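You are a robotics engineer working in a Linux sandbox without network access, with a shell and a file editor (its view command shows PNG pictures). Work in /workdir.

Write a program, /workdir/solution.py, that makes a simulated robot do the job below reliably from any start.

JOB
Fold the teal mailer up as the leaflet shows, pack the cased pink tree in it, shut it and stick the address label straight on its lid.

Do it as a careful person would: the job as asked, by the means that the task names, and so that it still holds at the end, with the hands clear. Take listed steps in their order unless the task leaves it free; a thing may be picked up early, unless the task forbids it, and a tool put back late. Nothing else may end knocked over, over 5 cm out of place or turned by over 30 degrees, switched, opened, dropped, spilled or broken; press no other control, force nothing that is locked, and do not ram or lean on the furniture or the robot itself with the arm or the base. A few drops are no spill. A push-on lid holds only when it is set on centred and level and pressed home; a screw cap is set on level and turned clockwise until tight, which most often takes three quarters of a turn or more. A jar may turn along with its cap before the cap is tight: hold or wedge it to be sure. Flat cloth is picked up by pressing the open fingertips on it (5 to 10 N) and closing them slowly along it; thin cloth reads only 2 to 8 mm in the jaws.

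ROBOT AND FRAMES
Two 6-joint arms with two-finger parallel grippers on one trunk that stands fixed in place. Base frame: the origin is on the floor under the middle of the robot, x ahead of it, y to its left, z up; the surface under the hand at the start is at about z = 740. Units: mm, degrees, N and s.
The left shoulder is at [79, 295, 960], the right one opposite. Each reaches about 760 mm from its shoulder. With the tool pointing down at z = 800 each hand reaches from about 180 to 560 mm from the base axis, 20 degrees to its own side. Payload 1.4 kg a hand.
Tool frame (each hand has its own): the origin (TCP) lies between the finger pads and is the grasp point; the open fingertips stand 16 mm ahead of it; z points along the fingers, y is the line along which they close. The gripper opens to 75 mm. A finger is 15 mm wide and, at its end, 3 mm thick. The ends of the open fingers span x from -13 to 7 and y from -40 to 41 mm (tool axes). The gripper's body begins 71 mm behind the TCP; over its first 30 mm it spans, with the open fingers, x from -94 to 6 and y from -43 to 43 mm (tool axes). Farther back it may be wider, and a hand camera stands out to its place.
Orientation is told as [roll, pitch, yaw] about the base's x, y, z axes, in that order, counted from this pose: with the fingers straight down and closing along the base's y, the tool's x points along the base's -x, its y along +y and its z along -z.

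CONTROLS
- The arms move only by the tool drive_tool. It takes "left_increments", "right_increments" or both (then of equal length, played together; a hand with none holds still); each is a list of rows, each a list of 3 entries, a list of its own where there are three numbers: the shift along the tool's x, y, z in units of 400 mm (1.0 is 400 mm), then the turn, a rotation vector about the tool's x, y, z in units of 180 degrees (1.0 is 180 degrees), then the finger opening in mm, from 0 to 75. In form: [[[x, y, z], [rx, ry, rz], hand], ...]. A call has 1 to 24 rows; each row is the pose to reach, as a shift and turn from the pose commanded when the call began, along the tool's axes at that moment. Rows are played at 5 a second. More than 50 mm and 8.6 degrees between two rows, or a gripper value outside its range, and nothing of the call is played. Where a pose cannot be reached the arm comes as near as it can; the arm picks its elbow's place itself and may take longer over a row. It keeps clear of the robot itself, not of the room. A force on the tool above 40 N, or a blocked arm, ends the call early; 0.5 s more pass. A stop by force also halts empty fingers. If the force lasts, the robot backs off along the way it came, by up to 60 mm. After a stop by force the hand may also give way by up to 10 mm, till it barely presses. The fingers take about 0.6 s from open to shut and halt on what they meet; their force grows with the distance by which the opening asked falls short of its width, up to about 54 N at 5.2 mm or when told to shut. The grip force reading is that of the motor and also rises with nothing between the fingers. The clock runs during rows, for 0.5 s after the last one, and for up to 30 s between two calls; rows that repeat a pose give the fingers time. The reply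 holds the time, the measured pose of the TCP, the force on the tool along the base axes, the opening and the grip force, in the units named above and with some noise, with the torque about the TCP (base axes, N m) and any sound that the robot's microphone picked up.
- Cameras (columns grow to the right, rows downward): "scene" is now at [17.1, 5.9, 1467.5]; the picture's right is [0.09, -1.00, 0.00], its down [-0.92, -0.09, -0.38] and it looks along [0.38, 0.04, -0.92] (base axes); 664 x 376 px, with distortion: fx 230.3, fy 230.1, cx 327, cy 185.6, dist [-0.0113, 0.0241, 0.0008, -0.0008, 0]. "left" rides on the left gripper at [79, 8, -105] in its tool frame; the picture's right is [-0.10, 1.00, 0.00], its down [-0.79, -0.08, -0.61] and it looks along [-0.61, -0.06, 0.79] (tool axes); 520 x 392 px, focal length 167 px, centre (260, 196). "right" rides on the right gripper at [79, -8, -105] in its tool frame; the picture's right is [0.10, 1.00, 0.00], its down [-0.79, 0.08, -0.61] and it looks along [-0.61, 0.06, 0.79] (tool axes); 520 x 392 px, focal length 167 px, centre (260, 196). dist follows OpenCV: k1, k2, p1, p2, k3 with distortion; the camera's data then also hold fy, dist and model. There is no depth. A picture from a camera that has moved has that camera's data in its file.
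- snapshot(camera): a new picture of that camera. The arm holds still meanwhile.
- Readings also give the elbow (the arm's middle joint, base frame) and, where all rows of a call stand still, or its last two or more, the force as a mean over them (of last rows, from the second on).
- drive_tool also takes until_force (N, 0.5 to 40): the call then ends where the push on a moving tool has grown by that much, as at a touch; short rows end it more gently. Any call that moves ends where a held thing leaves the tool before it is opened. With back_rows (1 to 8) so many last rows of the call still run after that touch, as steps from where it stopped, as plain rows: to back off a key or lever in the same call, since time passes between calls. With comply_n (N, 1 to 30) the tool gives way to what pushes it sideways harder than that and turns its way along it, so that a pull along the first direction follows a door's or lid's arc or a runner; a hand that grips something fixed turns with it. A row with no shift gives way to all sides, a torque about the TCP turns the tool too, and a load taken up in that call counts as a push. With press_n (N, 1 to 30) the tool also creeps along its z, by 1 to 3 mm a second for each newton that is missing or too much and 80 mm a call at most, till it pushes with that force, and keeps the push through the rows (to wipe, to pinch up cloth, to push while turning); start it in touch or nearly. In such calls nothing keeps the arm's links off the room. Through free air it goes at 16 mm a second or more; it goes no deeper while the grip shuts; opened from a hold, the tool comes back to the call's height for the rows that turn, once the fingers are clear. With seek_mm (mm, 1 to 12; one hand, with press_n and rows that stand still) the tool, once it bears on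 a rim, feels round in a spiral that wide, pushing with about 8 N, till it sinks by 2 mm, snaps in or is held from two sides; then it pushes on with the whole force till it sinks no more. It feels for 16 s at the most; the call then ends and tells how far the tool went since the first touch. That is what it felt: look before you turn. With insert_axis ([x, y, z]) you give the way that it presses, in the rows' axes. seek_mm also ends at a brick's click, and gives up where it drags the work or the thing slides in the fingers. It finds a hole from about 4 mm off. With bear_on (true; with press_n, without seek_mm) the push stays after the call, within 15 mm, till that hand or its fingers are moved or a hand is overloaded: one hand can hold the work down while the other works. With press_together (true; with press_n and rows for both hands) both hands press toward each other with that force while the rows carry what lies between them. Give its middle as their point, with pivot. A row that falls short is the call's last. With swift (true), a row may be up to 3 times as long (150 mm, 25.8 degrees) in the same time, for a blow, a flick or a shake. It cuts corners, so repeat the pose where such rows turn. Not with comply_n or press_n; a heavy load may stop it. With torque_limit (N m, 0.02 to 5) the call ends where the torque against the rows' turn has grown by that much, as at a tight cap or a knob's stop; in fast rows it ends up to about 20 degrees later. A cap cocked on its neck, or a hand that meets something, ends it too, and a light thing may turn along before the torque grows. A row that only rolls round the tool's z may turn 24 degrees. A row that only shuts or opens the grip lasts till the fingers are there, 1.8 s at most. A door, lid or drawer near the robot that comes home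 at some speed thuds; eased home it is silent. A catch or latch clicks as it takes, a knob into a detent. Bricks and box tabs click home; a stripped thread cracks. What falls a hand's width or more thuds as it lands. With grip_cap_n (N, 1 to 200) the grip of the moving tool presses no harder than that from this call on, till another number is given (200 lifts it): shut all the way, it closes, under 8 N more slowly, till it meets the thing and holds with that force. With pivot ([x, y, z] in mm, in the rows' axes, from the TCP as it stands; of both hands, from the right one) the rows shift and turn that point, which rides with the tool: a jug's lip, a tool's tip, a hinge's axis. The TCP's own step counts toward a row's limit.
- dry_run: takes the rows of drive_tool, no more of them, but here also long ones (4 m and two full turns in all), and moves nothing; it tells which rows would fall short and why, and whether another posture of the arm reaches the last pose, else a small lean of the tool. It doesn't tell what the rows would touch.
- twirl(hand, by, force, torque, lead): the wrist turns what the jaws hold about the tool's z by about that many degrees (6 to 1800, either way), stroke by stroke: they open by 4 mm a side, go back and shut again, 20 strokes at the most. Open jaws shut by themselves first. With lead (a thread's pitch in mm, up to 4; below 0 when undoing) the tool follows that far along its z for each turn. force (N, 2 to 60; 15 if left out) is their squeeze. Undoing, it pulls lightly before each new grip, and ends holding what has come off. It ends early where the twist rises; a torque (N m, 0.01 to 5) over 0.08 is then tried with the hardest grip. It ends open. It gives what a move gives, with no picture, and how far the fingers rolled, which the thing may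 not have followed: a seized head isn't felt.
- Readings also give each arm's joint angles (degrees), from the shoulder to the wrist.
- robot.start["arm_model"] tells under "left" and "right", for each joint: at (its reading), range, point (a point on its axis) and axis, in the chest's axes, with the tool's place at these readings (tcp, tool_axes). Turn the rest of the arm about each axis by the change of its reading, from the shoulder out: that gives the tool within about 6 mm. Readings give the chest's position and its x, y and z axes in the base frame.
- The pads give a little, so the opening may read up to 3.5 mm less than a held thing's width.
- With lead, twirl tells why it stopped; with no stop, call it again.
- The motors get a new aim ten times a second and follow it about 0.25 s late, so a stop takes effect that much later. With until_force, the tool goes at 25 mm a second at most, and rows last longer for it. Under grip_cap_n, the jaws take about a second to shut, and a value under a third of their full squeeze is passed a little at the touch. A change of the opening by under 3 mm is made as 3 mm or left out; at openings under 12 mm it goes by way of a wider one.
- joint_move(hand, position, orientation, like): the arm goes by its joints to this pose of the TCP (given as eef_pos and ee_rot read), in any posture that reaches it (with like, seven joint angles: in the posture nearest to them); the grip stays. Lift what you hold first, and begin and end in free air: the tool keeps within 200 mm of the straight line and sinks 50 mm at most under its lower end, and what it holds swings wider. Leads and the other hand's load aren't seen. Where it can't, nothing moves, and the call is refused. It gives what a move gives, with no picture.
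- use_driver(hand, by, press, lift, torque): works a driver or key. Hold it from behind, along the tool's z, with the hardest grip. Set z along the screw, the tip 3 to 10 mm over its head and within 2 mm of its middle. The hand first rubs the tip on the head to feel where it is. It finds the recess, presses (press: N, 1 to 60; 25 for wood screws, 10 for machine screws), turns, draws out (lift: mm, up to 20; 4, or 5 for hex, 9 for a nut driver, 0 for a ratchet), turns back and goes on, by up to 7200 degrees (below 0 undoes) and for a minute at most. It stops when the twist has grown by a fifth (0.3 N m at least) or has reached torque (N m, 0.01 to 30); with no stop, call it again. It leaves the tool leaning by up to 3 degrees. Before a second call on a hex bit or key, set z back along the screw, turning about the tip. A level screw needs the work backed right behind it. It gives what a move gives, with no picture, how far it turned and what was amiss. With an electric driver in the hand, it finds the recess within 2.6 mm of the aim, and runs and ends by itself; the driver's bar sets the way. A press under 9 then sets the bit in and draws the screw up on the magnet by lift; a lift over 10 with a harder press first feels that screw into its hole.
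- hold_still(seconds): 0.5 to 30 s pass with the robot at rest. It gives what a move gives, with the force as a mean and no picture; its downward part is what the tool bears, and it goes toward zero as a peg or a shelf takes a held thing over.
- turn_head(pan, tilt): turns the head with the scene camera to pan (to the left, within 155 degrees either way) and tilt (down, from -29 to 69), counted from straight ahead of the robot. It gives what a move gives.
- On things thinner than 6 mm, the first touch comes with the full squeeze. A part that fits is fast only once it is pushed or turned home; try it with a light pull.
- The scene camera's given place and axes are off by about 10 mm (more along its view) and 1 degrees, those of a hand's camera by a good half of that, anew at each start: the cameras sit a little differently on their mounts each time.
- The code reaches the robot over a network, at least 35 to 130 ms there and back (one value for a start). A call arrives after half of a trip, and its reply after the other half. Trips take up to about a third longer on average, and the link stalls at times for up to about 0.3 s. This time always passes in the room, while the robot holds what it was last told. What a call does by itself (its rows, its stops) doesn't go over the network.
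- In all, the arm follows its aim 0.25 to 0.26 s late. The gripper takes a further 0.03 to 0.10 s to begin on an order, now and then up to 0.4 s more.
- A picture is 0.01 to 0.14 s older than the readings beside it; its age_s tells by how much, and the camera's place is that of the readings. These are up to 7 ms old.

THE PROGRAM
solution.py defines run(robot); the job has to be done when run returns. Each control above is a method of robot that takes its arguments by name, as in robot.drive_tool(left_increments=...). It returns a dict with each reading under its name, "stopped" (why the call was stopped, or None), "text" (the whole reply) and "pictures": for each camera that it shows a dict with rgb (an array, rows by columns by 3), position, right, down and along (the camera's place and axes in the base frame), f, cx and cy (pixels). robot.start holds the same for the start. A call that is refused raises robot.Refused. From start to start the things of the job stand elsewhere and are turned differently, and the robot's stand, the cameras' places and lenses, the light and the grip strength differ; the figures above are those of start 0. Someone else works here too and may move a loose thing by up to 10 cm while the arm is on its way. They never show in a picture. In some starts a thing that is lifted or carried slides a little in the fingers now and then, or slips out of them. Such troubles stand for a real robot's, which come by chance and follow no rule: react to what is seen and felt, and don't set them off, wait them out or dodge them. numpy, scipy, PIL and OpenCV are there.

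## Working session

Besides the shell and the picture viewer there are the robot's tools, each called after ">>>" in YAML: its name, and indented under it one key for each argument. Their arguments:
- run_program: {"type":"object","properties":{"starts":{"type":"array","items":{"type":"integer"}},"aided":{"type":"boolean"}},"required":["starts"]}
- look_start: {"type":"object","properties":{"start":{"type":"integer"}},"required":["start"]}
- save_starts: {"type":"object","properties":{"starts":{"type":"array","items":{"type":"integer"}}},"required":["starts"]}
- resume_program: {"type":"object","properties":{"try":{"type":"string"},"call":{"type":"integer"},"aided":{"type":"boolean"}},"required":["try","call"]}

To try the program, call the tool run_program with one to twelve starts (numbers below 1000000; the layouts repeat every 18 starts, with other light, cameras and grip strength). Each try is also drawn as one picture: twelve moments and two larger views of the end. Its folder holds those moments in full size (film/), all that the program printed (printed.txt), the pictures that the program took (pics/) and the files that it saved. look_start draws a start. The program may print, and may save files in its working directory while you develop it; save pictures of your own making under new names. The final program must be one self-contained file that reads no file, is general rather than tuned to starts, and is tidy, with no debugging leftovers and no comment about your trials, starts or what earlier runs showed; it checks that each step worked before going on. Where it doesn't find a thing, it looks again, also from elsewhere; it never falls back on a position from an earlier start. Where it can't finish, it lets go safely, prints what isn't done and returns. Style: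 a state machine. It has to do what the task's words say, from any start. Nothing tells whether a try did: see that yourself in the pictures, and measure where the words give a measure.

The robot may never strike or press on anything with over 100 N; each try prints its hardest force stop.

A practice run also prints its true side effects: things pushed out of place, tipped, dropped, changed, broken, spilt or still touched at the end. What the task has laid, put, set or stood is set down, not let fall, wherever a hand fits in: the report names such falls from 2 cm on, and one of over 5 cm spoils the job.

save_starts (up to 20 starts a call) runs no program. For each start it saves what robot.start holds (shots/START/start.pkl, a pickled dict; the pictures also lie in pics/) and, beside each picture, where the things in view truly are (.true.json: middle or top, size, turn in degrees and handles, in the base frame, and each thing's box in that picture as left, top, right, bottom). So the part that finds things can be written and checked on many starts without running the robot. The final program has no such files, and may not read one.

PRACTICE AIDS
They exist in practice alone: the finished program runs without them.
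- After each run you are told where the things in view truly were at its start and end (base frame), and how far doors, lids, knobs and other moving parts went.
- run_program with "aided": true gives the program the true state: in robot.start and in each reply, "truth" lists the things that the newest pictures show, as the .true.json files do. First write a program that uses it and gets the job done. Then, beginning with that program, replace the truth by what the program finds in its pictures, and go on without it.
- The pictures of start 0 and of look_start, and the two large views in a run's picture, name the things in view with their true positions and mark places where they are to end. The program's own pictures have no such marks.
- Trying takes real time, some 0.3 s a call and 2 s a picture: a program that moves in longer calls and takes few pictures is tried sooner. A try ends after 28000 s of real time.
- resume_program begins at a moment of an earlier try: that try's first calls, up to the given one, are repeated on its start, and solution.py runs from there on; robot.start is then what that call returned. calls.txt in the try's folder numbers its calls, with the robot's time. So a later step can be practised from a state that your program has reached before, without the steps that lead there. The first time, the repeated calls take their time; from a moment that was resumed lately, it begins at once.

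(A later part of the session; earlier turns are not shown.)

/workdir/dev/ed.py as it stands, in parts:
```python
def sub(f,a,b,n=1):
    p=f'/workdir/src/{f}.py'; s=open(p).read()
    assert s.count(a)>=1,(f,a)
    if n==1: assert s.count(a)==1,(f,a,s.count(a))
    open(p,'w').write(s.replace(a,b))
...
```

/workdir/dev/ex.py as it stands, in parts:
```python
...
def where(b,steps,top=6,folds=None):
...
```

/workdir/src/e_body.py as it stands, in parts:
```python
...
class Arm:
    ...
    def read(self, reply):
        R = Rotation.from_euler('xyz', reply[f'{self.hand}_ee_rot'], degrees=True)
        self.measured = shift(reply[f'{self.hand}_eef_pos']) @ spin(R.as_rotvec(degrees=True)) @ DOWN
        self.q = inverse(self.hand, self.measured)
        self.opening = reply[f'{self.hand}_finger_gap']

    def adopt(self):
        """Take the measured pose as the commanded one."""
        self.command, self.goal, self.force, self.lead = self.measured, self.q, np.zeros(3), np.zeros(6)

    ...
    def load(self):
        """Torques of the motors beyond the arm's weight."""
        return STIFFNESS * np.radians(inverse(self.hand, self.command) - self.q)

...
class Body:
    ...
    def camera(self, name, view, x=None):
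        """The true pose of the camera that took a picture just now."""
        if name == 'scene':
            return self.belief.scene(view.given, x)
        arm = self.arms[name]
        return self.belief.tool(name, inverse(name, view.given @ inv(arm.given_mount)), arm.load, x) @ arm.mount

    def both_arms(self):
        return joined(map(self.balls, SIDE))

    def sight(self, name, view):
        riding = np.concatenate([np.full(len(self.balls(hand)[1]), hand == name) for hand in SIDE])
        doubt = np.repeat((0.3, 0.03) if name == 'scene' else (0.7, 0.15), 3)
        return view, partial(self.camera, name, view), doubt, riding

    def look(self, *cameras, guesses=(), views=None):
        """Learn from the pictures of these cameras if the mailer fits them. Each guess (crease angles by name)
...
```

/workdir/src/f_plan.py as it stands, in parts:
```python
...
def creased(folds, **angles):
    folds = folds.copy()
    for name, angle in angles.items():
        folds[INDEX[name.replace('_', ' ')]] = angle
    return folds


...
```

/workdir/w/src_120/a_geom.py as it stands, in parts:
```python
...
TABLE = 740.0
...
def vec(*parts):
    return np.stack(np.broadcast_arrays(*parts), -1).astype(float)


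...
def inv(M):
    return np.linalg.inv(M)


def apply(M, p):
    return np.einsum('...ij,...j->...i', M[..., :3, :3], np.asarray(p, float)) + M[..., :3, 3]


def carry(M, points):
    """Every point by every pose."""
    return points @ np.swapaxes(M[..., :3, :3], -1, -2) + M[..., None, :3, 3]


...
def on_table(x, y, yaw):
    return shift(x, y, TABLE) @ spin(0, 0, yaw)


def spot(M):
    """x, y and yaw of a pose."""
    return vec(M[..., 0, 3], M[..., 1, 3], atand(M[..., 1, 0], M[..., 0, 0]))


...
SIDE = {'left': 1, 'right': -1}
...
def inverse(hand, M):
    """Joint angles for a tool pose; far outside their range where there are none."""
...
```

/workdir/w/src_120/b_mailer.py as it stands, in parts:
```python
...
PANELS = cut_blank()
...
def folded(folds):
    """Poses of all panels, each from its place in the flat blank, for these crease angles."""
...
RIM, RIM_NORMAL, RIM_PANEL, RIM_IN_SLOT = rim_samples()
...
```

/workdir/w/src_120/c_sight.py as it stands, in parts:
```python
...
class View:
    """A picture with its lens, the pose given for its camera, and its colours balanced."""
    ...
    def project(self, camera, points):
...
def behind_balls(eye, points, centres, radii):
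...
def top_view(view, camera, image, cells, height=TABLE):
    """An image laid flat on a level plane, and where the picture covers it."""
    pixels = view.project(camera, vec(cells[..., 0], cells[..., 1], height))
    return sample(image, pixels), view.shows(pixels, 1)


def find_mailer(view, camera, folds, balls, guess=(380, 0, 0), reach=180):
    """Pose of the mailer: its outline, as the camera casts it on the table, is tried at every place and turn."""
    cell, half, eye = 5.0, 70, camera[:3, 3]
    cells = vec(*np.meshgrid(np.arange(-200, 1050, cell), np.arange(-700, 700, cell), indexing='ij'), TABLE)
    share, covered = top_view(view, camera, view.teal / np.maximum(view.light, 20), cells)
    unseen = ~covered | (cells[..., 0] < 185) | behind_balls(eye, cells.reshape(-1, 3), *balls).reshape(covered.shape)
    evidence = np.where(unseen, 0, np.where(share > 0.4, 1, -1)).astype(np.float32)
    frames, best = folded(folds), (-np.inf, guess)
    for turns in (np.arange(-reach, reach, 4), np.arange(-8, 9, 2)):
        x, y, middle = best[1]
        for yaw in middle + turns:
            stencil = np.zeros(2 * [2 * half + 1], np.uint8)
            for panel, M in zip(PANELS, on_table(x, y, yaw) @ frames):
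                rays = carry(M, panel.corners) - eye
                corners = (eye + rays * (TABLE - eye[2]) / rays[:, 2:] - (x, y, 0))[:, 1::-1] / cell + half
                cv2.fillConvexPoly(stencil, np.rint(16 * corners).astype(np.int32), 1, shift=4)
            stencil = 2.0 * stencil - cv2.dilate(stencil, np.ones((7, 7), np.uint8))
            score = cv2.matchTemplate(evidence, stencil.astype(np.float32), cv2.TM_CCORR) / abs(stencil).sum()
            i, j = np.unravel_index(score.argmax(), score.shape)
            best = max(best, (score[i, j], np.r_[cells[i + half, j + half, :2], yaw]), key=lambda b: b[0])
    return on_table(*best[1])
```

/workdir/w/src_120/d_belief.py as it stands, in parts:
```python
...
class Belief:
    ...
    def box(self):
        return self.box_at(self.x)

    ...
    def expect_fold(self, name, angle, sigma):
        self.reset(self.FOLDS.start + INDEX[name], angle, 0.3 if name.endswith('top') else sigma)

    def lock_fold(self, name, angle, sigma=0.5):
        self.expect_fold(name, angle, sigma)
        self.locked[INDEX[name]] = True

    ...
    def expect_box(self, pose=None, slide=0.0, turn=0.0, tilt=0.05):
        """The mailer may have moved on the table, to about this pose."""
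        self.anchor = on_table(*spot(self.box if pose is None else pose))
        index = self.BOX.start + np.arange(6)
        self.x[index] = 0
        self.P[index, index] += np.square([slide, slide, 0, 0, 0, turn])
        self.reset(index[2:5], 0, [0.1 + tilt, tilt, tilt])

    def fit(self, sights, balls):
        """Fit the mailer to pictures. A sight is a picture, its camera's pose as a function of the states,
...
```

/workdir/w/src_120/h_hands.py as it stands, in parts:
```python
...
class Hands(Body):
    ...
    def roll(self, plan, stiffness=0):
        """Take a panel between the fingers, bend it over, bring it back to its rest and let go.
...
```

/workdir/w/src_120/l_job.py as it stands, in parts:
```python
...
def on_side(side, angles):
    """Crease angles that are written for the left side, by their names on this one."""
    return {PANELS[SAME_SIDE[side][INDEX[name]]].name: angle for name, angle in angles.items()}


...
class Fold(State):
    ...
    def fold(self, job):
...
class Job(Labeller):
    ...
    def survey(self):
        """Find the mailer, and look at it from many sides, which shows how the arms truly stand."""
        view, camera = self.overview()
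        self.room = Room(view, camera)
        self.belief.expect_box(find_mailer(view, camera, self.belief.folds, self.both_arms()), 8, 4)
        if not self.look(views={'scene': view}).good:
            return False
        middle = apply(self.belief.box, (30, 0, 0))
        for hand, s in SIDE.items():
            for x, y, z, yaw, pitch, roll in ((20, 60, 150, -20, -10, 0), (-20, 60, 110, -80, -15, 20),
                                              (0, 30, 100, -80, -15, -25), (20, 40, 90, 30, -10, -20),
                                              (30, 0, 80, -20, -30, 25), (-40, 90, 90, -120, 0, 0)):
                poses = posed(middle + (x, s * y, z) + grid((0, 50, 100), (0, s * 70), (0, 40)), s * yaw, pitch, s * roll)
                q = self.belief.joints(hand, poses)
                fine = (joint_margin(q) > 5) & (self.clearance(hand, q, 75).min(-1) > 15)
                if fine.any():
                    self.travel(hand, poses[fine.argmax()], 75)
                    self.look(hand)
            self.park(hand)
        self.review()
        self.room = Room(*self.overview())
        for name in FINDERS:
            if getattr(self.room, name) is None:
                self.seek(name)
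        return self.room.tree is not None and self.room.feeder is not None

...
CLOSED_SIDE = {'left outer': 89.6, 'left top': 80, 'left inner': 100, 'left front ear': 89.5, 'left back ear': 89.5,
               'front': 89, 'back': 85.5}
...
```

```bash
cd /workdir; cat src/j_mover.py src/b_mailer.py
```

```text
from itertools import chain, product
from h_hands import *

# ---------------------------------------------------------------------------
# Bringing the mailer to where the hands can work on it
# ---------------------------------------------------------------------------

SPACING = np.array([20.0, 20.0, 10.0])
LATTICE = (np.arange(240, 521, SPACING[0]), np.arange(-160, 321, SPACING[1]), np.arange(-180, 180, SPACING[2]))
SPOTS = grid(*LATTICE)
BOXES = on_table(*SPOTS.T)
EFFORT = np.array([1, 1, 2.5])   # mm of a fingertip's way for a mm or a degree of the mailer's
NEAREST = 320                    # nearer to the trunk than this, a hand hardly gets at the front wall
DRAG_POINTS = np.array([(0, 115, CARD), (0, -115, CARD), (-25, 0, CARD), (175, 50, CARD), (175, -50, CARD)])


def difference(spots, start):
    d = spots - start
    return vec(d[..., 0], d[..., 1], wrap(d[..., 2]))


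def lattice_links():
    """Pairs of neighbouring spots."""
    index = np.arange(len(SPOTS)).reshape([len(axis) for axis in LATTICE])
    pairs = np.vstack([np.c_[index.ravel(), np.roll(index, step, (0, 1, 2)).ravel()]
                       for step in grid(*3 * [(-1, 0, 1)]).astype(int) if step.any()])
    return pairs[(abs(difference(SPOTS[pairs[:, 0]], SPOTS[pairs[:, 1]])) <= SPACING).all(1)]


LINKS = lattice_links()


class Option:
    """One way to share a job out: a path for one hand, and makers of paths on which the other could hold the mailer."""

    def __init__(self, hand, side, path, folds, holds=()):
        self.hand, self.side, self.path, self.needs_hold = hand, side, path, bool(holds)
        self.mirror, self.folds, self.makers = SAME_SIDE[OTHER[hand]], folds, holds
        self.sweep = Sweep(path.folds[:, SAME_SIDE[side]][:, self.mirror])

    @cached_property
    def holds(self):
        return [hold for make in self.makers if (hold := make(self.folds[self.mirror], self.sweep))]

    def headroom(self, body, boxes):
        """How far the moving card stays from the plate and the things on the table."""
        points = carry(boxes @ MIRROR[OTHER[self.hand]], self.sweep.points[::-8, ::6].reshape(-1, 3))
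        return np.minimum(beyond(PLATE, points), body.room.obstacles(points)).min(-1, initial=99) - 5

    def leeway(self, body, boxes):
        room, other = self.path.leeway(body, self.hand, self.side, boxes), OTHER[self.hand]
        for i in np.flatnonzero(room > 0):
            room[i] = min(room[i], self.headroom(body, boxes[i]))
        held = np.full(len(boxes), 0.0 if self.needs_hold else 12.0)
        for hold in self.holds:
            short = held < np.minimum(room, 5)
            held[short] = np.maximum(held[short], hold.leeway(body, other, other, boxes[short]))
        return np.minimum(room, held)


class Mover(Hands):
    def overview(self):
        """A picture of the scene with both hands out of the way, and its camera's pose."""
        self.park_both()
        view = self.snapshot('scene')
        return view, self.camera('scene', view)

    def review(self, guesses=()):
        """Look at the mailer, and search the table if it is not where it should be."""
        view, camera = self.overview()
        views = {'scene': view, **{hand: self.snapshot(hand) for hand in SIDE}}
        if not self.look(guesses=guesses, views=views).good:
            found = find_mailer(view, camera, self.belief.folds, self.both_arms(), spot(self.belief.box), 60)
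            self.belief.expect_box(found, 8, 4)
            if not self.look(guesses=guesses, views=views).good:
                raise Trouble('the mailer is not to be made out')

    def free_round(self, boxes, folds):
        """How far the mailer at these poses is from other things, or from tipping off the table."""
        points = apply(folded(folds)[RIM_PANEL[::5]], RIM[::5])
        support = carry(boxes, grid((-25, 25), (-60, 60), [0]))[..., 0].min(-1) - self.room.edge
        parts = (carry(part, points) for part in np.array_split(boxes, 1 + len(boxes) // 1000))
        things = [np.minimum(self.room.obstacles(part), beyond(PLATE, part)).min(-1) for part in parts]
        return np.minimum(np.concatenate(things), support)

    def routes(self):
        """Room round the mailer at each spot, the cost of getting there, and the spot before."""
        free = self.free_round(BOXES, self.belief.folds)
        toll = 1 + 4 * np.exp(-np.maximum(free, -12) / 8) + 1e3 * (free < -8)
        near = norm(difference(SPOTS, spot(self.belief.box)) * EFFORT)
        first = np.flatnonzero(near < near.min() + 20)
        lengths = np.r_[norm(difference(*SPOTS[LINKS.T]) * EFFORT), near[first] + 1]
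        sources, targets = np.r_[LINKS[:, 0], 0 * first + len(SPOTS)], np.r_[LINKS[:, 1], first]
        graph = csr_array((lengths * toll[targets], (sources, targets)), 2 * (len(SPOTS) + 1,))
        cost, before = csgraph.dijkstra(graph, indices=len(SPOTS), return_predecessors=True)
        return free, cost[:-1], before

    def route(self, goal, before):
        """Poses from the present one to a spot, smoothed and evenly spaced."""
        steps = [goal]
        while before[steps[0]] < len(SPOTS):
            steps.insert(0, before[steps[0]])
        spots = np.vstack([spot(self.belief.box), SPOTS[steps]])
        spots[:, 2] = np.unwrap(spots[:, 2], period=360)
        spots[1:-1] = (spots[:-2] + 2 * spots[1:-1] + spots[2:]) / 4
        way = np.r_[0, np.cumsum(norm(np.diff(spots, axis=0) * EFFORT))]
        marks = np.linspace(0, way[-1], int(way[-1] / 35) + 2)
        return on_table(*[np.interp(marks, way, column) for column in spots.T])

    def drag_plans(self, boxes):
        """Plans for a fingertip of each hand on the flat card, well apart, or None."""
        folds, stages = self.belief.folds, np.array([blend(boxes[0], box, 1 / FOLLOWED) for box in (boxes[0], *boxes)])
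        tips = carry(boxes, DRAG_POINTS)
        flat = (abs(DRAG_POINTS[:, 0]) < 59) | (self.belief.fold('back') < 4)
        usable = np.flatnonzero(flat & (tips[..., 0].min(0) > self.room.edge + 15))
        awkward = abs(tips[..., 0] - 400).max(0)
        pairs = [(a, b) for a in usable for b in usable if (tips[:, a, 1] - tips[:, b, 1]).min() > 50]
        pairs.sort(key=lambda p: awkward[list(p)].sum() - 1.5 * norm(DRAG_POINTS[p[0]] - DRAG_POINTS[p[1]]))
        for pair in pairs[:4]:
            plans, others = [], NOBODY
            for hand, point in zip(SIDE, DRAG_POINTS[list(pair)]):
                path = hold_path(folds, [point], ('bottom', 'lid', 'left outer', 'right outer'), 7, 42, len(boxes))
                plans.append(Plan(self, hand, 'left', path, stages, others))
                if plans[-1].slack < 0:
                    break
                others = plans[-1].balls()
            else:
                return plans

    def steer_plan(self, boxes):
        plans = [Plan(self, hand, hand, handle_path(self.folds(hand), len(boxes)), np.concatenate([boxes[:1], boxes]),
                      self.balls(OTHER[hand])) for hand in SIDE]
        return min((plan for plan in plans if plan.slack >= 0), key=lambda plan: plan.cost, default=None)

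    def advance(self, boxes):
        """Move the mailer along as much of a route as the hands can follow in one go; tells if that was all of it."""
        upright = self.belief.fold('front') > 60
        for count in range(min(len(boxes), 12 if upright else 5), 1, -1):
            plans = (self.steer_plan if upright else self.drag_plans)(boxes[:count])
            if plans:
                (self.steer if upright else self.drag)(plans, boxes[1:count])
                return count == len(boxes)
        raise Trouble('no hand can move the mailer')

    def bring(self, goal):
        """Move the mailer to a spot of the lattice, or as near as a few goes bring it."""
        for _ in range(9):
            arrived = self.advance(self.route(goal, self.routes()[2]))
            self.review()
            if arrived and norm(difference(SPOTS[goal], spot(self.belief.box)) * EFFORT) < 18:
                return

    def cast(self, options, box, tolerance):
        """A plan for the working hand, with one for its holder where the option asks for it, or None.
        The holder makes way for the worker if it can, else the worker for the holder."""
        plans = [(Plan(self, option.hand, option.side, option.path, box,
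                       NOBODY if option.needs_hold else self.balls(OTHER[option.hand])), option)
                 for option in options if option.headroom(self, box) >= tolerance]
        plans = sorted((pair for pair in plans if pair[0].slack >= tolerance), key=lambda pair: pair[0].cost)
        for worker_yields, (plan, option) in product((False, True), plans):
            if not option.needs_hold:
                return plan
            hand, worker = OTHER[plan.hand], NOBODY if worker_yields else joined(plan.balls())
            for path in option.holds:
                holder = Plan(self, hand, hand, path, box, (len(path.gaps) - 1) * [NOBODY] + [worker])
                if holder.slack >= tolerance:
                    work = Plan(self, plan.hand, plan.side, plan.path, box, holder.balls()[-1]) if worker_yields else plan
                    if work.slack >= tolerance:
                        work.holder = holder
                        return work

    def ill_luck(self, spots):
        """How often the present job has failed at about these spots."""
        return sum(np.exp(-(norm(difference(spots, bad) * EFFORT) / 60) ** 2) for bad in self.mishaps)

    def best_spot(self, options, later):
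        """A spot that suits these options, and as many of the jobs that follow as can share it."""
        free, cost, _ = self.routes()
        spots = np.flatnonzero((free > 8) & (cost < 5e3) & (abs(SPOTS[:, 2]) <= 60))
        rooms = [np.full(len(SPOTS), 99.0)]
        for job in chain([options], later):
            room = np.full(len(SPOTS), -99.0)
            room[spots] = np.max([option.leeway(self, BOXES[spots]) for option in job], 0)
            spots = spots[room[spots] > 1]
            if not len(spots):
                break
            rooms.append(np.minimum(rooms[-1], room))
        merit = np.sum([np.where(room > 1, 6 + np.minimum(room, 12) / len(rooms), 0) for room in rooms[1:]], 0)
        merit = merit - cost / 60
        merit -= 20 * self.ill_luck(SPOTS) + np.maximum(NEAREST - SPOTS[:, 0], 0)
        merit[(rooms[1:] or [0 * cost])[0] <= 1] = -np.inf
        for tolerance in (0, -2):
            left = merit.copy()
            for _ in range(min(100, np.isfinite(merit).sum())):
                goal = left.argmax()
                if self.cast(options, BOXES[goal], tolerance):
                    return goal
                left -= 4 * np.exp(-(norm(difference(SPOTS, SPOTS[goal]) * EFFORT) / 45) ** 2)
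                left[goal] = -np.inf
        raise Trouble('there is no place where the hands can do it')

    def arrange(self, options, later=()):
        """A plan for a job; the mailer is first moved if it does not lie well for any of the options,
        or if the job keeps failing where it lies."""
        if self.ill_luck(spot(self.belief.box)) > 1.5:
            with suppress(Trouble):
                self.bring(self.best_spot(options(), later))
        for tolerance in (-0.5, -2, -2.5):
            plan = self.cast(options(), self.belief.box, tolerance)
            if plan:
                return plan
            self.bring(self.best_spot(options(), later))
        raise Trouble('the mailer does not come to lie where the hands can do it')
import cv2
from a_geom import *

# ---------------------------------------------------------------------------
# The mailer. Its frame lies on the table under the middle of its bottom, x toward the lid.
# ---------------------------------------------------------------------------

CARD, WALL = 2.6, 60.5   # thickness of the card, height of a finished side


class Panel:
    """A flat piece of card that turns about a crease on its parent; angles count from flat."""

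    def __init__(self, name, parent, pivot, axis, outline, holes=()):
        self.name, self.parent = name, parent
        self.pivot, self.axis = np.array([*pivot, CARD / 2]), np.array([*axis, 0.0])
        self.rings = [np.array(ring, float) for ring in (outline, *holes)]
        hull = cv2.convexHull(self.rings[0].astype(np.float32))[:, 0].astype(float)
        step = unit(np.roll(hull, -1, 0) - hull)
        normal = np.c_[step[:, 1], -step[:, 0]]
        self.sides = np.c_[normal, 0 * hull[:, 0], -(normal * hull).sum(1)]
        self.planes = np.vstack([(0, 0, 1, -CARD), (0, 0, -1, 0), self.sides])
        self.corners = np.c_[hull, np.full(len(hull), CARD / 2)]


def cut_blank():
    def both(half):
        return half + [(x, -y) for x, y in half[::-1]]

    def arc(x, y, r, angles):
        return [(x + r * cosd(a), y + r * sind(a)) for a in angles]

    slots = [[(a * 18.6, b * 78.2), (a * 43.3, b * 78.2), (a * 43.3, b * 82.9), (a * 18.6, b * 82.9)]
             for a in (1, -1) for b in (1, -1)]
    notch, round_end = arc(-116.6, 0, 11, (15, 40, 65, 90)), arc(265.5, 54, 17, (90, 67, 45, 22, 0))
    panels = [
        Panel('bottom', None, (0, 0), (0, 0), both([(-59, 88), (59, 88)]), slots),
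        Panel('front', 'bottom', (-59, 0), (0, 1), both(notch + [(-116.6, 84.7), (-59, 84.7)])),
        Panel('back', 'bottom', (59, 0), (0, -1), both([(59, 84.7), (117, 84.7)])),
        Panel('lid', 'back', (117, 0), (0, -1), both([(117, 76.5), (231.5, 76.5)])),
        Panel('tuck', 'lid', (231.5, 0), (0, -1), both([(231.5, 71)] + round_end))]
    ear = [(61.9, 84.7), (61.9, 134), (65.5, 138.1), (98, 138.1), (107.8, 123), (111.8, 112), (114.5, 84.7)]
    wing = [(119, 76.5), (121.7, 87.5), (126.3, 95), (131.5, 100.8), (168, 124.9), (207.6, 124.7), (224.6, 76.5)]
    for side, s in SIDE.items():
        for name, parent, crease, outline in (
                ('front ear', 'front', 84.7, [(-x, y) for x, y in ear]),
                ('back ear', 'back', 84.7, ear),
                ('outer', 'bottom', 88.2, [(-59.2, 88), (-59.2, 145.5), (59.2, 145.5), (59.2, 88)]),
                ('top', f'{side} outer', 146.1, [(-55.3, 145.5), (-55.3, 152.5), (55.3, 152.5), (55.3, 145.5)]),
                ('inner', f'{side} top', 153, [(-55.3, 152.5), (-52.5, 208.5), (52.5, 208.5), (55.3, 152.5)]),
                ('wing', 'lid', 76.5, wing)):
            panels.append(Panel(f'{side} {name}', parent, (0, s * crease), (s, 0),
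                                [(x, s * y) for x, y in outline]))
    return panels


PANELS = cut_blank()
INDEX = {panel.name: i for i, panel in enumerate(PANELS)}
RIDES_ON = np.eye(len(PANELS), dtype=bool)
for _i, _panel in enumerate(PANELS[1:], 1):
    RIDES_ON[_i] |= RIDES_ON[INDEX[_panel.parent]]


def folded(folds):
    """Poses of all panels, each from its place in the flat blank, for these crease angles."""
    own = (shift([p.pivot for p in PANELS]) @ spin(np.array([p.axis for p in PANELS]) * folds[:, None])
           @ shift([-p.pivot for p in PANELS]))
    for i, panel in enumerate(PANELS[1:], 1):
        own[i] = own[INDEX[panel.parent]] @ own[i]
    return own


def card_distance(frames, points, panels=PANELS):
    """Distance from points to each panel, the panels first."""
    result = []
    for panel in panels:
        M = frames[INDEX[panel.name]]
        local = (points - M[:3, 3]).reshape(-1, 3) @ M[:3, :3]
        beside = beyond(panel.sides, local)
        above = abs(local[..., 2] - CARD / 2) - CARD / 2
        result.append(np.hypot(np.maximum(beside, 0), np.maximum(above, 0)))
    return np.reshape(result, (len(panels), *points.shape[:-1]))


def rim_samples(step=3.0):
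    """Points along the rims of the panels, with their outward normals, panels and rings."""
    rows = []
    for i, panel in enumerate(PANELS):
        for r, ring in enumerate(panel.rings):
            ends = np.roll(ring, -1, 0)
            outward = np.sign((ring[:, 0] * ends[:, 1] - ring[:, 1] * ends[:, 0]).sum()) * (-1 if r else 1)
            for a, b in zip(ring, ends):
                length, t = norm(b - a), unit(b - a)
                count = max(1, int((length - 2) / step))
                for d in (np.arange(count) + 0.5) / count * max(length - 2, 0) + min(1, length / 2):
                    rows.append((*(a + t * d), 0, outward * t[1], -outward * t[0], 0, i, r))
    rows = np.array(rows)
    return rows[:, :3], rows[:, 3:6], rows[:, 6].astype(int), rows[:, 7] > 0


RIM, RIM_NORMAL, RIM_PANEL, RIM_IN_SLOT = rim_samples()
RIM_ON_CREASE = (card_distance(folded(np.zeros(len(PANELS))), RIM + 0.9 * RIM_NORMAL) == 0).any(0)
```

```bash
cd /workdir; ls dev | tr '\n' ' '; cat dev/mk.py; cat runs/121_start229/pics/831_scene.json; cat runs/121_start229/pics/833_right.json; grep -n "def creased" -A8 src/*.py; grep -n "def side_hold" -A32 src/g_paths.py; grep -n "def side_close" -A45 src/g_paths.py
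```

```text
__pycache__ build.py crop.py e1.py e110.py e119.py e119b.py e120.py e2.py e3.py e4.py e5.py e6.py ed.py ex.py exp_calib.py h.py job.py kin.py lib0.py log.txt m.sh mall.sh mk.py model.py mont.py ms.py rs.py see.py show.sh survey.py t1.py t10.py t11.py t12.py t13.py t14.py t15.py t16.py t17.py t18.py t19.py t2.py t20.py t21.py t22.py t23.py t24.py t25.py t26.py t27.py t28.py t29.py t3.py t30.py t31.py t32.py t33.py t34.py t35.py t36.py t37.py t38.py t39.py t4.py t40.py t41.py t42.py t43.py t5.py t50.py t51.py t52.py t53.py t54.py t55.py t56.py t57.py t58.py t59.py t6.py t60.py t61.py t62.py t63.py t64.py t65.py t66.py t67.py t68.py t69.py t7.py t70.py t71.py t72.py t73.py t74.py t75.py t76.py t77.py t78.py t79.py t8.py t80.py t81.py t82.py t83.py t84.py t85.py t86.py t87.py t88.py t89.py t9.py t90.py t91.py t92.py t93.py t94.py t95.py t96.py t97.py tl.py top.py vis0.py wire.py x1.py x10.py x11.py x12.py x13.py x14.py x15.py x16.py x17.py x18.py x19.py x2.py x20.py x21.py x22.py x23.py x24.py x25.py x26.py x3.py x30.py x4.py x5.py x6.py x7.py x8.py x9.py y1.py y2.py "python3 mk.py RUN N INDEX [stop]: the job on the mock robot from a checkpoint"
from job import *
a=sys.argv; os.makedirs('/tmp/mock',exist_ok=True); os.chdir('/tmp/mock')
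resume(Mock(),a[1],int(a[2]),int(a[3]) if len(a)>3 else None,a[4] if len(a)>4 else None)
{"position": [19.1, 1.6, 1468.8], "right": [0.025, -0.9997, 0.0], "down": [-0.9154, -0.0229, -0.4019], "along": [0.4017, 0.0101, -0.9157], "f": 265.6, "cx": 327.0, "cy": 185.6, "fy": 265.3, "dist": [-0.0113, 0.0241, 0.0008, -0.0008, 0], "model": "radial", "age_s": 0.04}{"position": [221.9, -472.6, 1095.4], "right": [-0.465, 0.8829, -0.0655], "down": [0.4592, 0.3038, 0.8347], "along": [0.7569, 0.3582, -0.5468], "f": 167.2, "cx": 260.0, "cy": 196.0, "age_s": 0.023}src/f_plan.py:31:def creased(folds, **angles):
src/f_plan.py-32-    folds = folds.copy()
src/f_plan.py-33-    for name, angle in angles.items():
src/f_plan.py-34-        folds[INDEX[name.replace('_', ' ')]] = angle
src/f_plan.py-35-    return folds
src/f_plan.py-36-
src/f_plan.py-37-
src/f_plan.py-38-def frame_of(name, folds):
src/f_plan.py-39-    return folded(folds)[INDEX[name]]
282:def side_hold(folds, sweep):
283-    """A side only closes over ears that lie level, so a back wall that leans out has to be held up."""
284-    return (ear_hold if folds[INDEX['back']] < 81 else front_hold)(folds, sweep)
285-
286-
287-def rim_hold(folds, sweep):
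288-    """A fingertip presses on the top of a closed side."""
289-    return hold_path(folds, grid((-35, 0, 30), [85], [WALL]), SIDE_PANELS, 12, sweep=sweep)
290-
291-
292-def fingertip_hold(folds, sweep, gap=0, press=15):
293-    """Fingertips press on a panel that lies flat. Only spread ones keep the mailer from turning."""
294-    points, moves = [(0, -45, CARD), (0, 45, CARD)], sweep.moves
295-    for side, s in SIDE.items():
296-        if folds[INDEX[f'{side} outer']] < 8 and not moves[INDEX[f'{side} inner']]:
297-            points += [(x, y * s, CARD) for x, y in ((-20, 115), (20, 115), (0, 112), (0, 132), (-15, 137))]
298-    touching = [p.name for p, m, angle in zip(PANELS, moves, folds)
299-                if not m and angle < 8 and p.name.endswith(('bottom', 'outer'))]
300-    return hold_path(folds, points, touching, press, sweep=sweep, gap=gap)
301-
302-
303-def case_path(folds, origin, target, rolls=(0, -12, 12, -22, 22, -30, 30)):
304-    """The hand comes down on the tree's case, and sets it down elsewhere. Its pitch stays as it is;
305-    a roll or a skew that it needs for reach goes, since the case settles between the pads."""
306-    flip, pitch, roll, along, skew, turn = choices((0, 180), np.arange(-40, 41, 10), rolls, (0, -18, 18), (0, -12, 12),
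307-                                                   (0, 180))
308-    middle = vec(along, 0, 25 + abs(roll) / 5)
309-    take = origin @ posed(middle, flip + skew, pitch, roll, at=PAD)
310-    put = target @ spin(0, 0, turn) @ posed(middle, flip, pitch, at=PAD)
311-    return Path([(take @ shift(0, 0, -70), 75, folds), (take, 75, folds), (put, 63, folds),
312-                 (shift(0, 0, 75) @ put, 63, folds)],
313-                bias=abs(pitch) / 20 + (abs(roll) + abs(along) / 2 + abs(skew)) / 3)
154:def side_close(folds):
155-    """The open hand straddles the side, leaning out, and its outer finger brings the outer wall upright.
156-    The inner finger then takes the inner wall round and down; leaning in, the hand seats the tabs."""
157-    along, pitch = choices((-5, -20, 10), (0, -10, -20, -30, -40))
158-
159-    def stage(outer, lean=42, gap=75, depth=11, bend=None, clear=0):
160-        state = creased(folds, back=88, left_outer=outer, **({'left_top': 80, 'left_inner': bend} if bend else {}))
161-        slope = max(outer, 48)
162-        point = vec(along, 89.5 + 58 * cosd(outer) - depth * cosd(slope) + clear * sind(slope),
163-                    1.3 + 58 * sind(outer) - depth * sind(slope) - clear * cosd(slope))
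164-        point[:, 2] = np.maximum(point[:, 2], 4)
165-        return posed(point, 0, pitch, -lean, finger_corner(1, gap)), gap, state
166-
167-    rest = folds[INDEX['left outer']]
168-    return Path([stage(rest, depth=depth, clear=clear) for depth, clear in ((-58, 6.5), (-9, 6.5), (-7, 13), (11, 12))]
169-                + [stage(a) for a in np.linspace(rest, 90, 5)]
170-                + [stage(90, *rest) for rest in ((42, 48), (20, 46, 12, 10), (0, 46, 14, 30), (0, 39, 27, 52),
171-                                                 (0, 29, 36, 70), (-8, 20, 38, 86, 4), (-8, 14, 38, 100, 4),
172-                                                 (8, 10, 34, 100), (0, 9, 26, 100), (-14, 9, 26, 100, 3),
173-                                                 (0, 24, -15, 100))],
174-                SIDE_PANELS, snug=4, contact=finger_corner(1, 48), press=17 * [0] + [16, 16, 0])
175-
176-
177-def side_press(folds):
178-    """The shut fingers stand across the top of a closed side."""
179-    yaw, pitch, roll = choices((90, -90), (-10, -4, 4, 10), np.arange(-40, 41, 10))
180-    return Path([(posed((0, 83, WALL + z), yaw, pitch, roll), 0, folds) for z in (25, 1)], SIDE_PANELS,
181-                bias=abs(pitch) / 5 + abs(roll) / 20, press=(0, 24))
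182-
183-
184-@renewable
185-def wing_hold(folds, sweep):
186-    """The hand takes the lid across the crease of a flat wing, clear of the tuck flap's way."""
187-    along, flip, slant = choices((180, 192, 204), (1, -1), (30, 40, 50, 60, 70))
188-    take = frame_of('lid', folds) @ posed(vec(along, 64, CARD / 2), -90 * flip, -slant * flip, -90 * flip)
189-    return Path([(take @ shift(0, 0, -75), 34, folds), (take, 34, folds), (take, 3, folds)], ('lid', 'left wing'),
190-                bias=-along / 30, press=4, sweep=sweep, contact=PAD)
191-
192-
193-@renewable
194-def tuck_hold(folds, sweep):
195-    """The hand takes the tuck flap, which keeps the lid from leaning."""
196-    along, flip, pitch = choices((-35, -15, 10), (1, -1), np.arange(-48, 49, 12))
197-    clear, take = (frame_of('tuck', folds) @ posed(vec(x, along, CARD / 2), -90 * flip, pitch, -90 * flip)
198-                   for x in (305, 245))
199-    return Path([(clear, 30, folds), (take, 30, folds), (take, 3, folds)], ['tuck'],
```

```bash
cd /workdir; cp -r src w/src_121; cat > dev/z1.py <<'E'
import sys, json, pickle, time
sys.path.insert(0,'/workdir/src')
from l_job import *
from PIL import Image
def pic(run,name):
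    d=json.load(open(f'/workdir/runs/{run}/pics/{name}.json')); d['rgb']=np.asarray(Image.open(f'/workdir/runs/{run}/pics/{name}.png').convert('RGB')); return d
import glob
class R:
    start=pickle.load(open(sorted(glob.glob('/workdir/shots/*/start.pkl'))[0],'rb'))
def setup(job,run,n):
    views={k:View(pic(run,f'{n+i:03d}_{k}')) for i,k in enumerate(('scene','left','right'))}
    for h in SIDE:
        a=job.arms[h]; a.measured=views[h].given@inv(a.given_mount); a.q=inverse(h,a.measured); a.adopt(); a.opening=40
    return views
def show(job,tag,fit=None):
    b=job.belief
    print(tag,spot(b.box).round(0),{p.name:round(f) for p,f in zip(PANELS,b.folds) if abs(f)>2}, fit and (round(fit.share,2),round(fit.merit),fit.good,int(fit.agrees.sum())))
def draw(job,views,out):
    ims=[]
    for k,v in views.items():
        cam=job.camera(k,v); im=np.clip(v.rgb,0,255).astype(np.uint8)[...,::-1].copy()
        P=apply((job.belief.box@folded(job.belief.folds))[RIM_PANEL],RIM)
        for u in v.project(cam,P):
            if abs(u).max()<2000: cv2.circle(im,tuple(np.rint(u).astype(int)),0,(0,255,255),-1)
        ims.append(cv2.copyMakeBorder(im,0,392-im.shape[0],0,0,0))
    cv2.imwrite(out,np.hstack(ims))
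def prepared():
    run='121_start229'
    job=Job(R()); b=job.belief
    for k,a in CLOSED_SIDE.items(): b.lock_fold(k,a)
    for k,a in {'lid':3,'right top':52,'right inner':20,'right outer':24,'right front ear':79,'right back ear':79}.items(): b.expect_fold(k,a,6)
    views=setup(job,run,778)
    b.expect_box(find_mailer(views['scene'],job.camera('scene',views['scene']),b.folds,job.both_arms()),8,4)
    show(job,'found')
    show(job,'scene',job.look(views={'scene':views['scene']}))
    show(job,'all',job.look(views=views))
    show(job,'all',job.look(views=views))
    return job,views
if __name__=='__main__':
    job,views=prepared(); draw(job,views,'/workdir/w/a.png')
    pickle.dump(job.belief,open('/workdir/w/b229.pkl','wb'))
    b=job.belief
    hoped=on_side('right',CLOSED_SIDE); before={n:b.fold(n) for n in hoped}
    doubts=[before,{n:(before[n]+hoped[n])/2 for n in hoped},{**before,'right outer':45,'right inner':52},hoped]
    views=setup(job,'121_start229',831)
    b.expect_box(None,6,4)
    t=time.time(); show(job,'831 first',job.look(guesses=doubts,views=views)); print(time.time()-t)
    cam=job.camera('scene',views['scene'])
    for g in ({},*doubts):
        for reach in (60,180):
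            t=time.time();print(reach,spot(find_mailer(views['scene'],cam,creased(b.folds,**g),job.both_arms(),spot(b.box),reach)).round(0),time.time()-t)
    b.expect_box(find_mailer(views['scene'],cam,b.folds,job.both_arms(),spot(b.box),60),8,4)
    show(job,'831 second',job.look(guesses=doubts,views=views)); draw(job,views,'/workdir/w/b.png')
E
export OMP_NUM_THREADS=1 OPENBLAS_NUM_THREADS=1; cd dev; time python3 z1.py; python3 -c "
import cv2,numpy as np
cv2.imwrite('/workdir/w/c.png',np.vstack([cv2.imread('/workdir/w/a.png'),cv2.imread('/workdir/w/b.png')]))"
```

```text
found [400. 175.  20.] {'front': 89, 'back': 86, 'lid': 3, 'left front ear': 90, 'left back ear': 90, 'left outer': 90, 'left top': 80, 'left inner': 100, 'right front ear': 79, 'right back ear': 79, 'right outer': 24, 'right top': 52, 'right inner': 20} None
scene [398. 183.  20.] {'front': 89, 'back': 86, 'left front ear': 89, 'left back ear': 89, 'left outer': 90, 'left top': 80, 'left inner': 100, 'right front ear': 79, 'right back ear': 74, 'right outer': 24, 'right top': 52, 'right inner': 21} (np.float64(0.85), 314, np.True_, 382)
all [389. 187.  20.] {'front': 89, 'back': 86, 'left front ear': 89, 'left back ear': 89, 'left outer': 90, 'left top': 80, 'left inner': 100, 'right front ear': 80, 'right back ear': 74, 'right outer': 27, 'right top': 52, 'right inner': 18} (np.float64(0.84), 948, np.True_, 1112)
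all [389. 187.  20.] {'front': 89, 'back': 87, 'left front ear': 89, 'left back ear': 89, 'left outer': 90, 'left top': 80, 'left inner': 100, 'right front ear': 80, 'right back ear': 74, 'right outer': 27, 'right top': 52, 'right inner': 18} (np.float64(0.84), 907, np.True_, 1070)
831 first [389. 187.  20.] {'front': 89, 'back': 87, 'left front ear': 89, 'left back ear': 89, 'left outer': 90, 'left top': 80, 'left inner': 100, 'right front ear': 80, 'right back ear': 74, 'right outer': 27, 'right top': 52, 'right inner': 18} (np.float64(0.03), -2700, np.False_, 35)
8.973951816558838
60 [425. 100. -48.] 0.27329087257385254
180 [445.  25. 132.] 0.24551033973693848
60 [425. 100. -48.] 0.13373327255249023
180 [445.  25. 132.] 0.24291515350341797
60 [405.  85. -46.] 0.12975597381591797
180 [405.  85. -46.] 0.24133062362670898
60 [415.  95. -42.] 0.13115191459655762
180 [415.  95. -42.] 0.2418673038482666
60 [395.  80. -48.] 0.12896490097045898
180 [400.  70. -44.] 0.23952913284301758
831 second [425. 100. -48.] {'front': 89, 'back': 87, 'left front ear': 89, 'left back ear': 89, 'left outer': 90, 'left top': 80, 'left inner': 100, 'right front ear': 80, 'right back ear': 74, 'right outer': 27, 'right top': 52, 'right inner': 18} (np.float64(0.17), -1576, np.False_, 187)
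real	0m28.141s
user	0m27.585s
sys	0m0.516s
```

View /workdir/w/c.png

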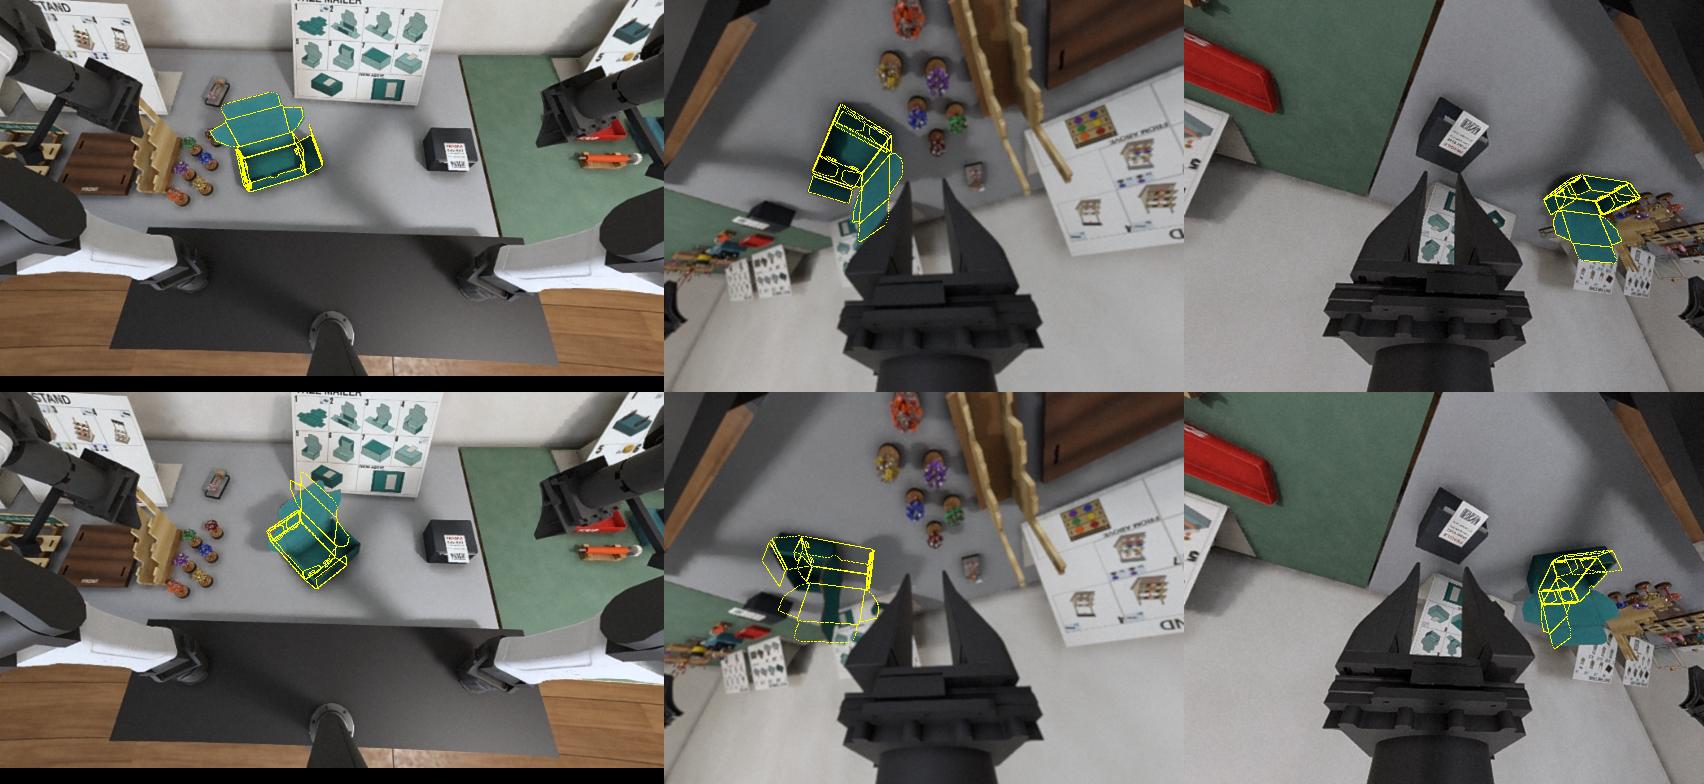

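```bash
cd /workdir/dev; cat ed.py; grep -n "find_mailer\|\.review(\|def seek" ../src/*.py; cat ../src/head.txt; cat > e122.py <<'E'
from ed import *
s=open('/workdir/src/c_sight.py').read()
i=s.index('def find_mailer(')
s=s[:i]+'''def find_mailer(view, camera, folds, balls, guess=(380, 0)):
    """Likely poses of the mailer, the best first: its outline, as the camera casts it on the table,
    is tried at every place and turn."""
    cell, half, eye = 5.0, 70, camera[:3, 3]
    cells = vec(*np.meshgrid(np.arange(-200, 1050, cell), np.arange(-700, 700, cell), indexing='ij'), TABLE)
    share, covered = top_view(view, camera, view.teal / np.maximum(view.light, 20), cells)
    unseen = ~covered | (cells[..., 0] < 185) | behind_balls(eye, cells.reshape(-1, 3), *balls).reshape(covered.shape)
    evidence, frames = np.where(unseen, 0, np.where(share > 0.4, 1, -1)).astype(np.float32), folded(folds)

    def match(x, y, yaw):
        stencil = np.zeros(2 * [2 * half + 1], np.uint8)
        for panel, M in zip(PANELS, on_table(x, y, yaw) @ frames):
            rays = carry(M, panel.corners) - eye
            corners = (eye + rays * (TABLE - eye[2]) / rays[:, 2:] - (x, y, 0))[:, 1::-1] / cell + half
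            cv2.fillConvexPoly(stencil, np.rint(16 * corners).astype(np.int32), 1, shift=4)
        stencil = 2.0 * stencil - cv2.dilate(stencil, np.ones((7, 7), np.uint8))
        score = cv2.matchTemplate(evidence, stencil.astype(np.float32), cv2.TM_CCORR) / abs(stencil).sum()
        i, j = np.unravel_index(score.argmax(), score.shape)
        return score[i, j], *cells[i + half, j + half, :2], yaw

    tries = np.array([match(*match(*guess, yaw)[1:]) for yaw in range(-180, 180, 4)])
    peaks = tries[tries[:, 0] >= np.max([np.roll(tries[:, 0], k) for k in range(-4, 5)], 0)]
    best = sorted((max(match(x, y, yaw + turn) for turn in (-2, 0, 2)) for _, x, y, yaw in peaks), reverse=True)
    return on_table(*np.transpose(best)[1:, :4])
'''
open('/workdir/src/c_sight.py','w').write(s)
sub('l_job',"self.belief.folds, self.both_arms()), 8, 4)","self.belief.folds, self.both_arms())[0], 8, 4)")
E
python3 e122.py; cat > z2.py <<'E'
from z1 import *
job=Job(R()); job.belief=b=pickle.load(open('/workdir/w/b229.pkl','rb'))
hoped=on_side('right',CLOSED_SIDE); before={n:b.fold(n) for n in hoped}
doubts=[before,{n:(before[n]+hoped[n])/2 for n in hoped},{**before,'right outer':45,'right inner':52},hoped]
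for n in (831,855):
    views=setup(job,'121_start229',n)
    cam=job.camera('scene',views['scene'])
    for g in ({},*doubts[1:]):
        t=time.time(); poses=find_mailer(views['scene'],cam,creased(b.folds,**g),job.both_arms(),spot(b.box)[:2]); t1=time.time()-t
        out=[]
        for pose in poses:
            trial=deepcopy(b); trial.expect_box(pose,8,4)
            for k,a in g.items(): trial.expect_fold(k,a,7)
            fit=trial.fit([job.sight(*i) for i in views.items()],job.both_arms())
            out.append((spot(pose).round(0).tolist(),round(float(fit.share),2),round(fit.merit)))
        print(n,out,round(t1,1),round(time.time()-t,1))
E
export OMP_NUM_THREADS=1 OPENBLAS_NUM_THREADS=1; python3 z2.py
```

```text
def sub(f,a,b,n=1):
    p=f'/workdir/src/{f}.py'; s=open(p).read()
    assert s.count(a)>=1,(f,a)
    if n==1: assert s.count(a)==1,(f,a,s.count(a))
    open(p,'w').write(s.replace(a,b))
def between(f,a,b,new):
    p=f'/workdir/src/{f}.py'; s=open(p).read(); i=s.index(a); j=s.index(b,i) if b else len(s)
    open(p,'w').write(s[:i]+new+s[j:])
../src/c_sight.py:292:def find_mailer(view, camera, folds, balls, guess=(380, 0, 0), reach=180):
../src/i_case.py:22:    def seek(self, name):
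../src/i_case.py:89:                self.review()
../src/j_mover.py:73:            found = find_mailer(view, camera, self.belief.folds, self.both_arms(), spot(self.belief.box), 60)
../src/j_mover.py:149:            self.review()
../src/l_job.py:78:            job.review(guesses)
../src/l_job.py:83:        job.review(guesses)
../src/l_job.py:140:            self.review(self.doubts)
../src/l_job.py:175:        self.belief.expect_box(find_mailer(view, camera, self.belief.folds, self.both_arms()), 8, 4)
../src/l_job.py:190:        self.review()
../src/l_job.py:214:            self.review()
../src/l_job.py:238:            self.review()
../src/l_job.py:295:        self.review()
"""Folds the teal mailer, packs the cased pink tree, shuts the lid and sticks the address label on it.

A model of the mailer's creased blank is fitted to the pictures. That gives its place and every crease
angle, and it shows how the soft arms truly stand. For each fold the program chooses a hand, a way to turn
it and a place on the table that leave enough room, and afterwards it looks whether the fold has taken.
The state machine at the end of the file lists the steps.
"""
831 [([395.0, 30.0, 44.0], 0.62, 424), ([435.0, 35.0, 136.0], 0.19, -1193), ([430.0, 50.0, 94.0], 0.09, -1322), ([425.0, 100.0, -46.0], 0.15, -1756)] 0.6 2.5
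831 [([395.0, 30.0, 44.0], 0.68, 502), ([405.0, 85.0, -44.0], 0.21, -1508), ([430.0, 50.0, 178.0], 0.13, -2383), ([435.0, 35.0, 136.0], 0.21, -1518)] 0.6 2.6
831 [([395.0, 30.0, 44.0], 0.64, 416), ([415.0, 95.0, -44.0], 0.15, -1667), ([430.0, 45.0, 178.0], 0.13, -2358), ([435.0, 35.0, 136.0], 0.2, -1473)] 0.6 2.6
831 [([390.0, 30.0, 44.0], 0.76, 646), ([395.0, 80.0, -48.0], 0.26, -1404), ([430.0, 55.0, 174.0], 0.1, -2541), ([395.0, 35.0, -142.0], 0.39, -1361)] 0.6 2.5
855 [([430.0, 50.0, 92.0], 0.71, 531), ([435.0, 60.0, -98.0], 0.17, -1455), ([460.0, 80.0, -180.0], 0.15, -2667), ([420.0, 110.0, -38.0], 0.07, -2023)] 0.5 2.4
855 [([435.0, 50.0, 92.0], 0.69, 481), ([435.0, 60.0, -98.0], 0.41, -887), ([460.0, 80.0, 178.0], 0.17, -2661), ([395.0, 105.0, -38.0], 0.05, -1899)] 0.5 2.5
855 [([430.0, 50.0, 92.0], 0.71, 510), ([435.0, 60.0, -98.0], 0.42, -848), ([460.0, 70.0, 178.0], 0.17, -2596)] 0.5 2.0
855 [([435.0, 50.0, 92.0], 0.89, 744), ([435.0, 60.0, -100.0], 0.48, -750), ([460.0, 75.0, -180.0], 0.17, -2635), ([380.0, 100.0, -36.0], 0.05, -1838)] 0.5 2.5
```

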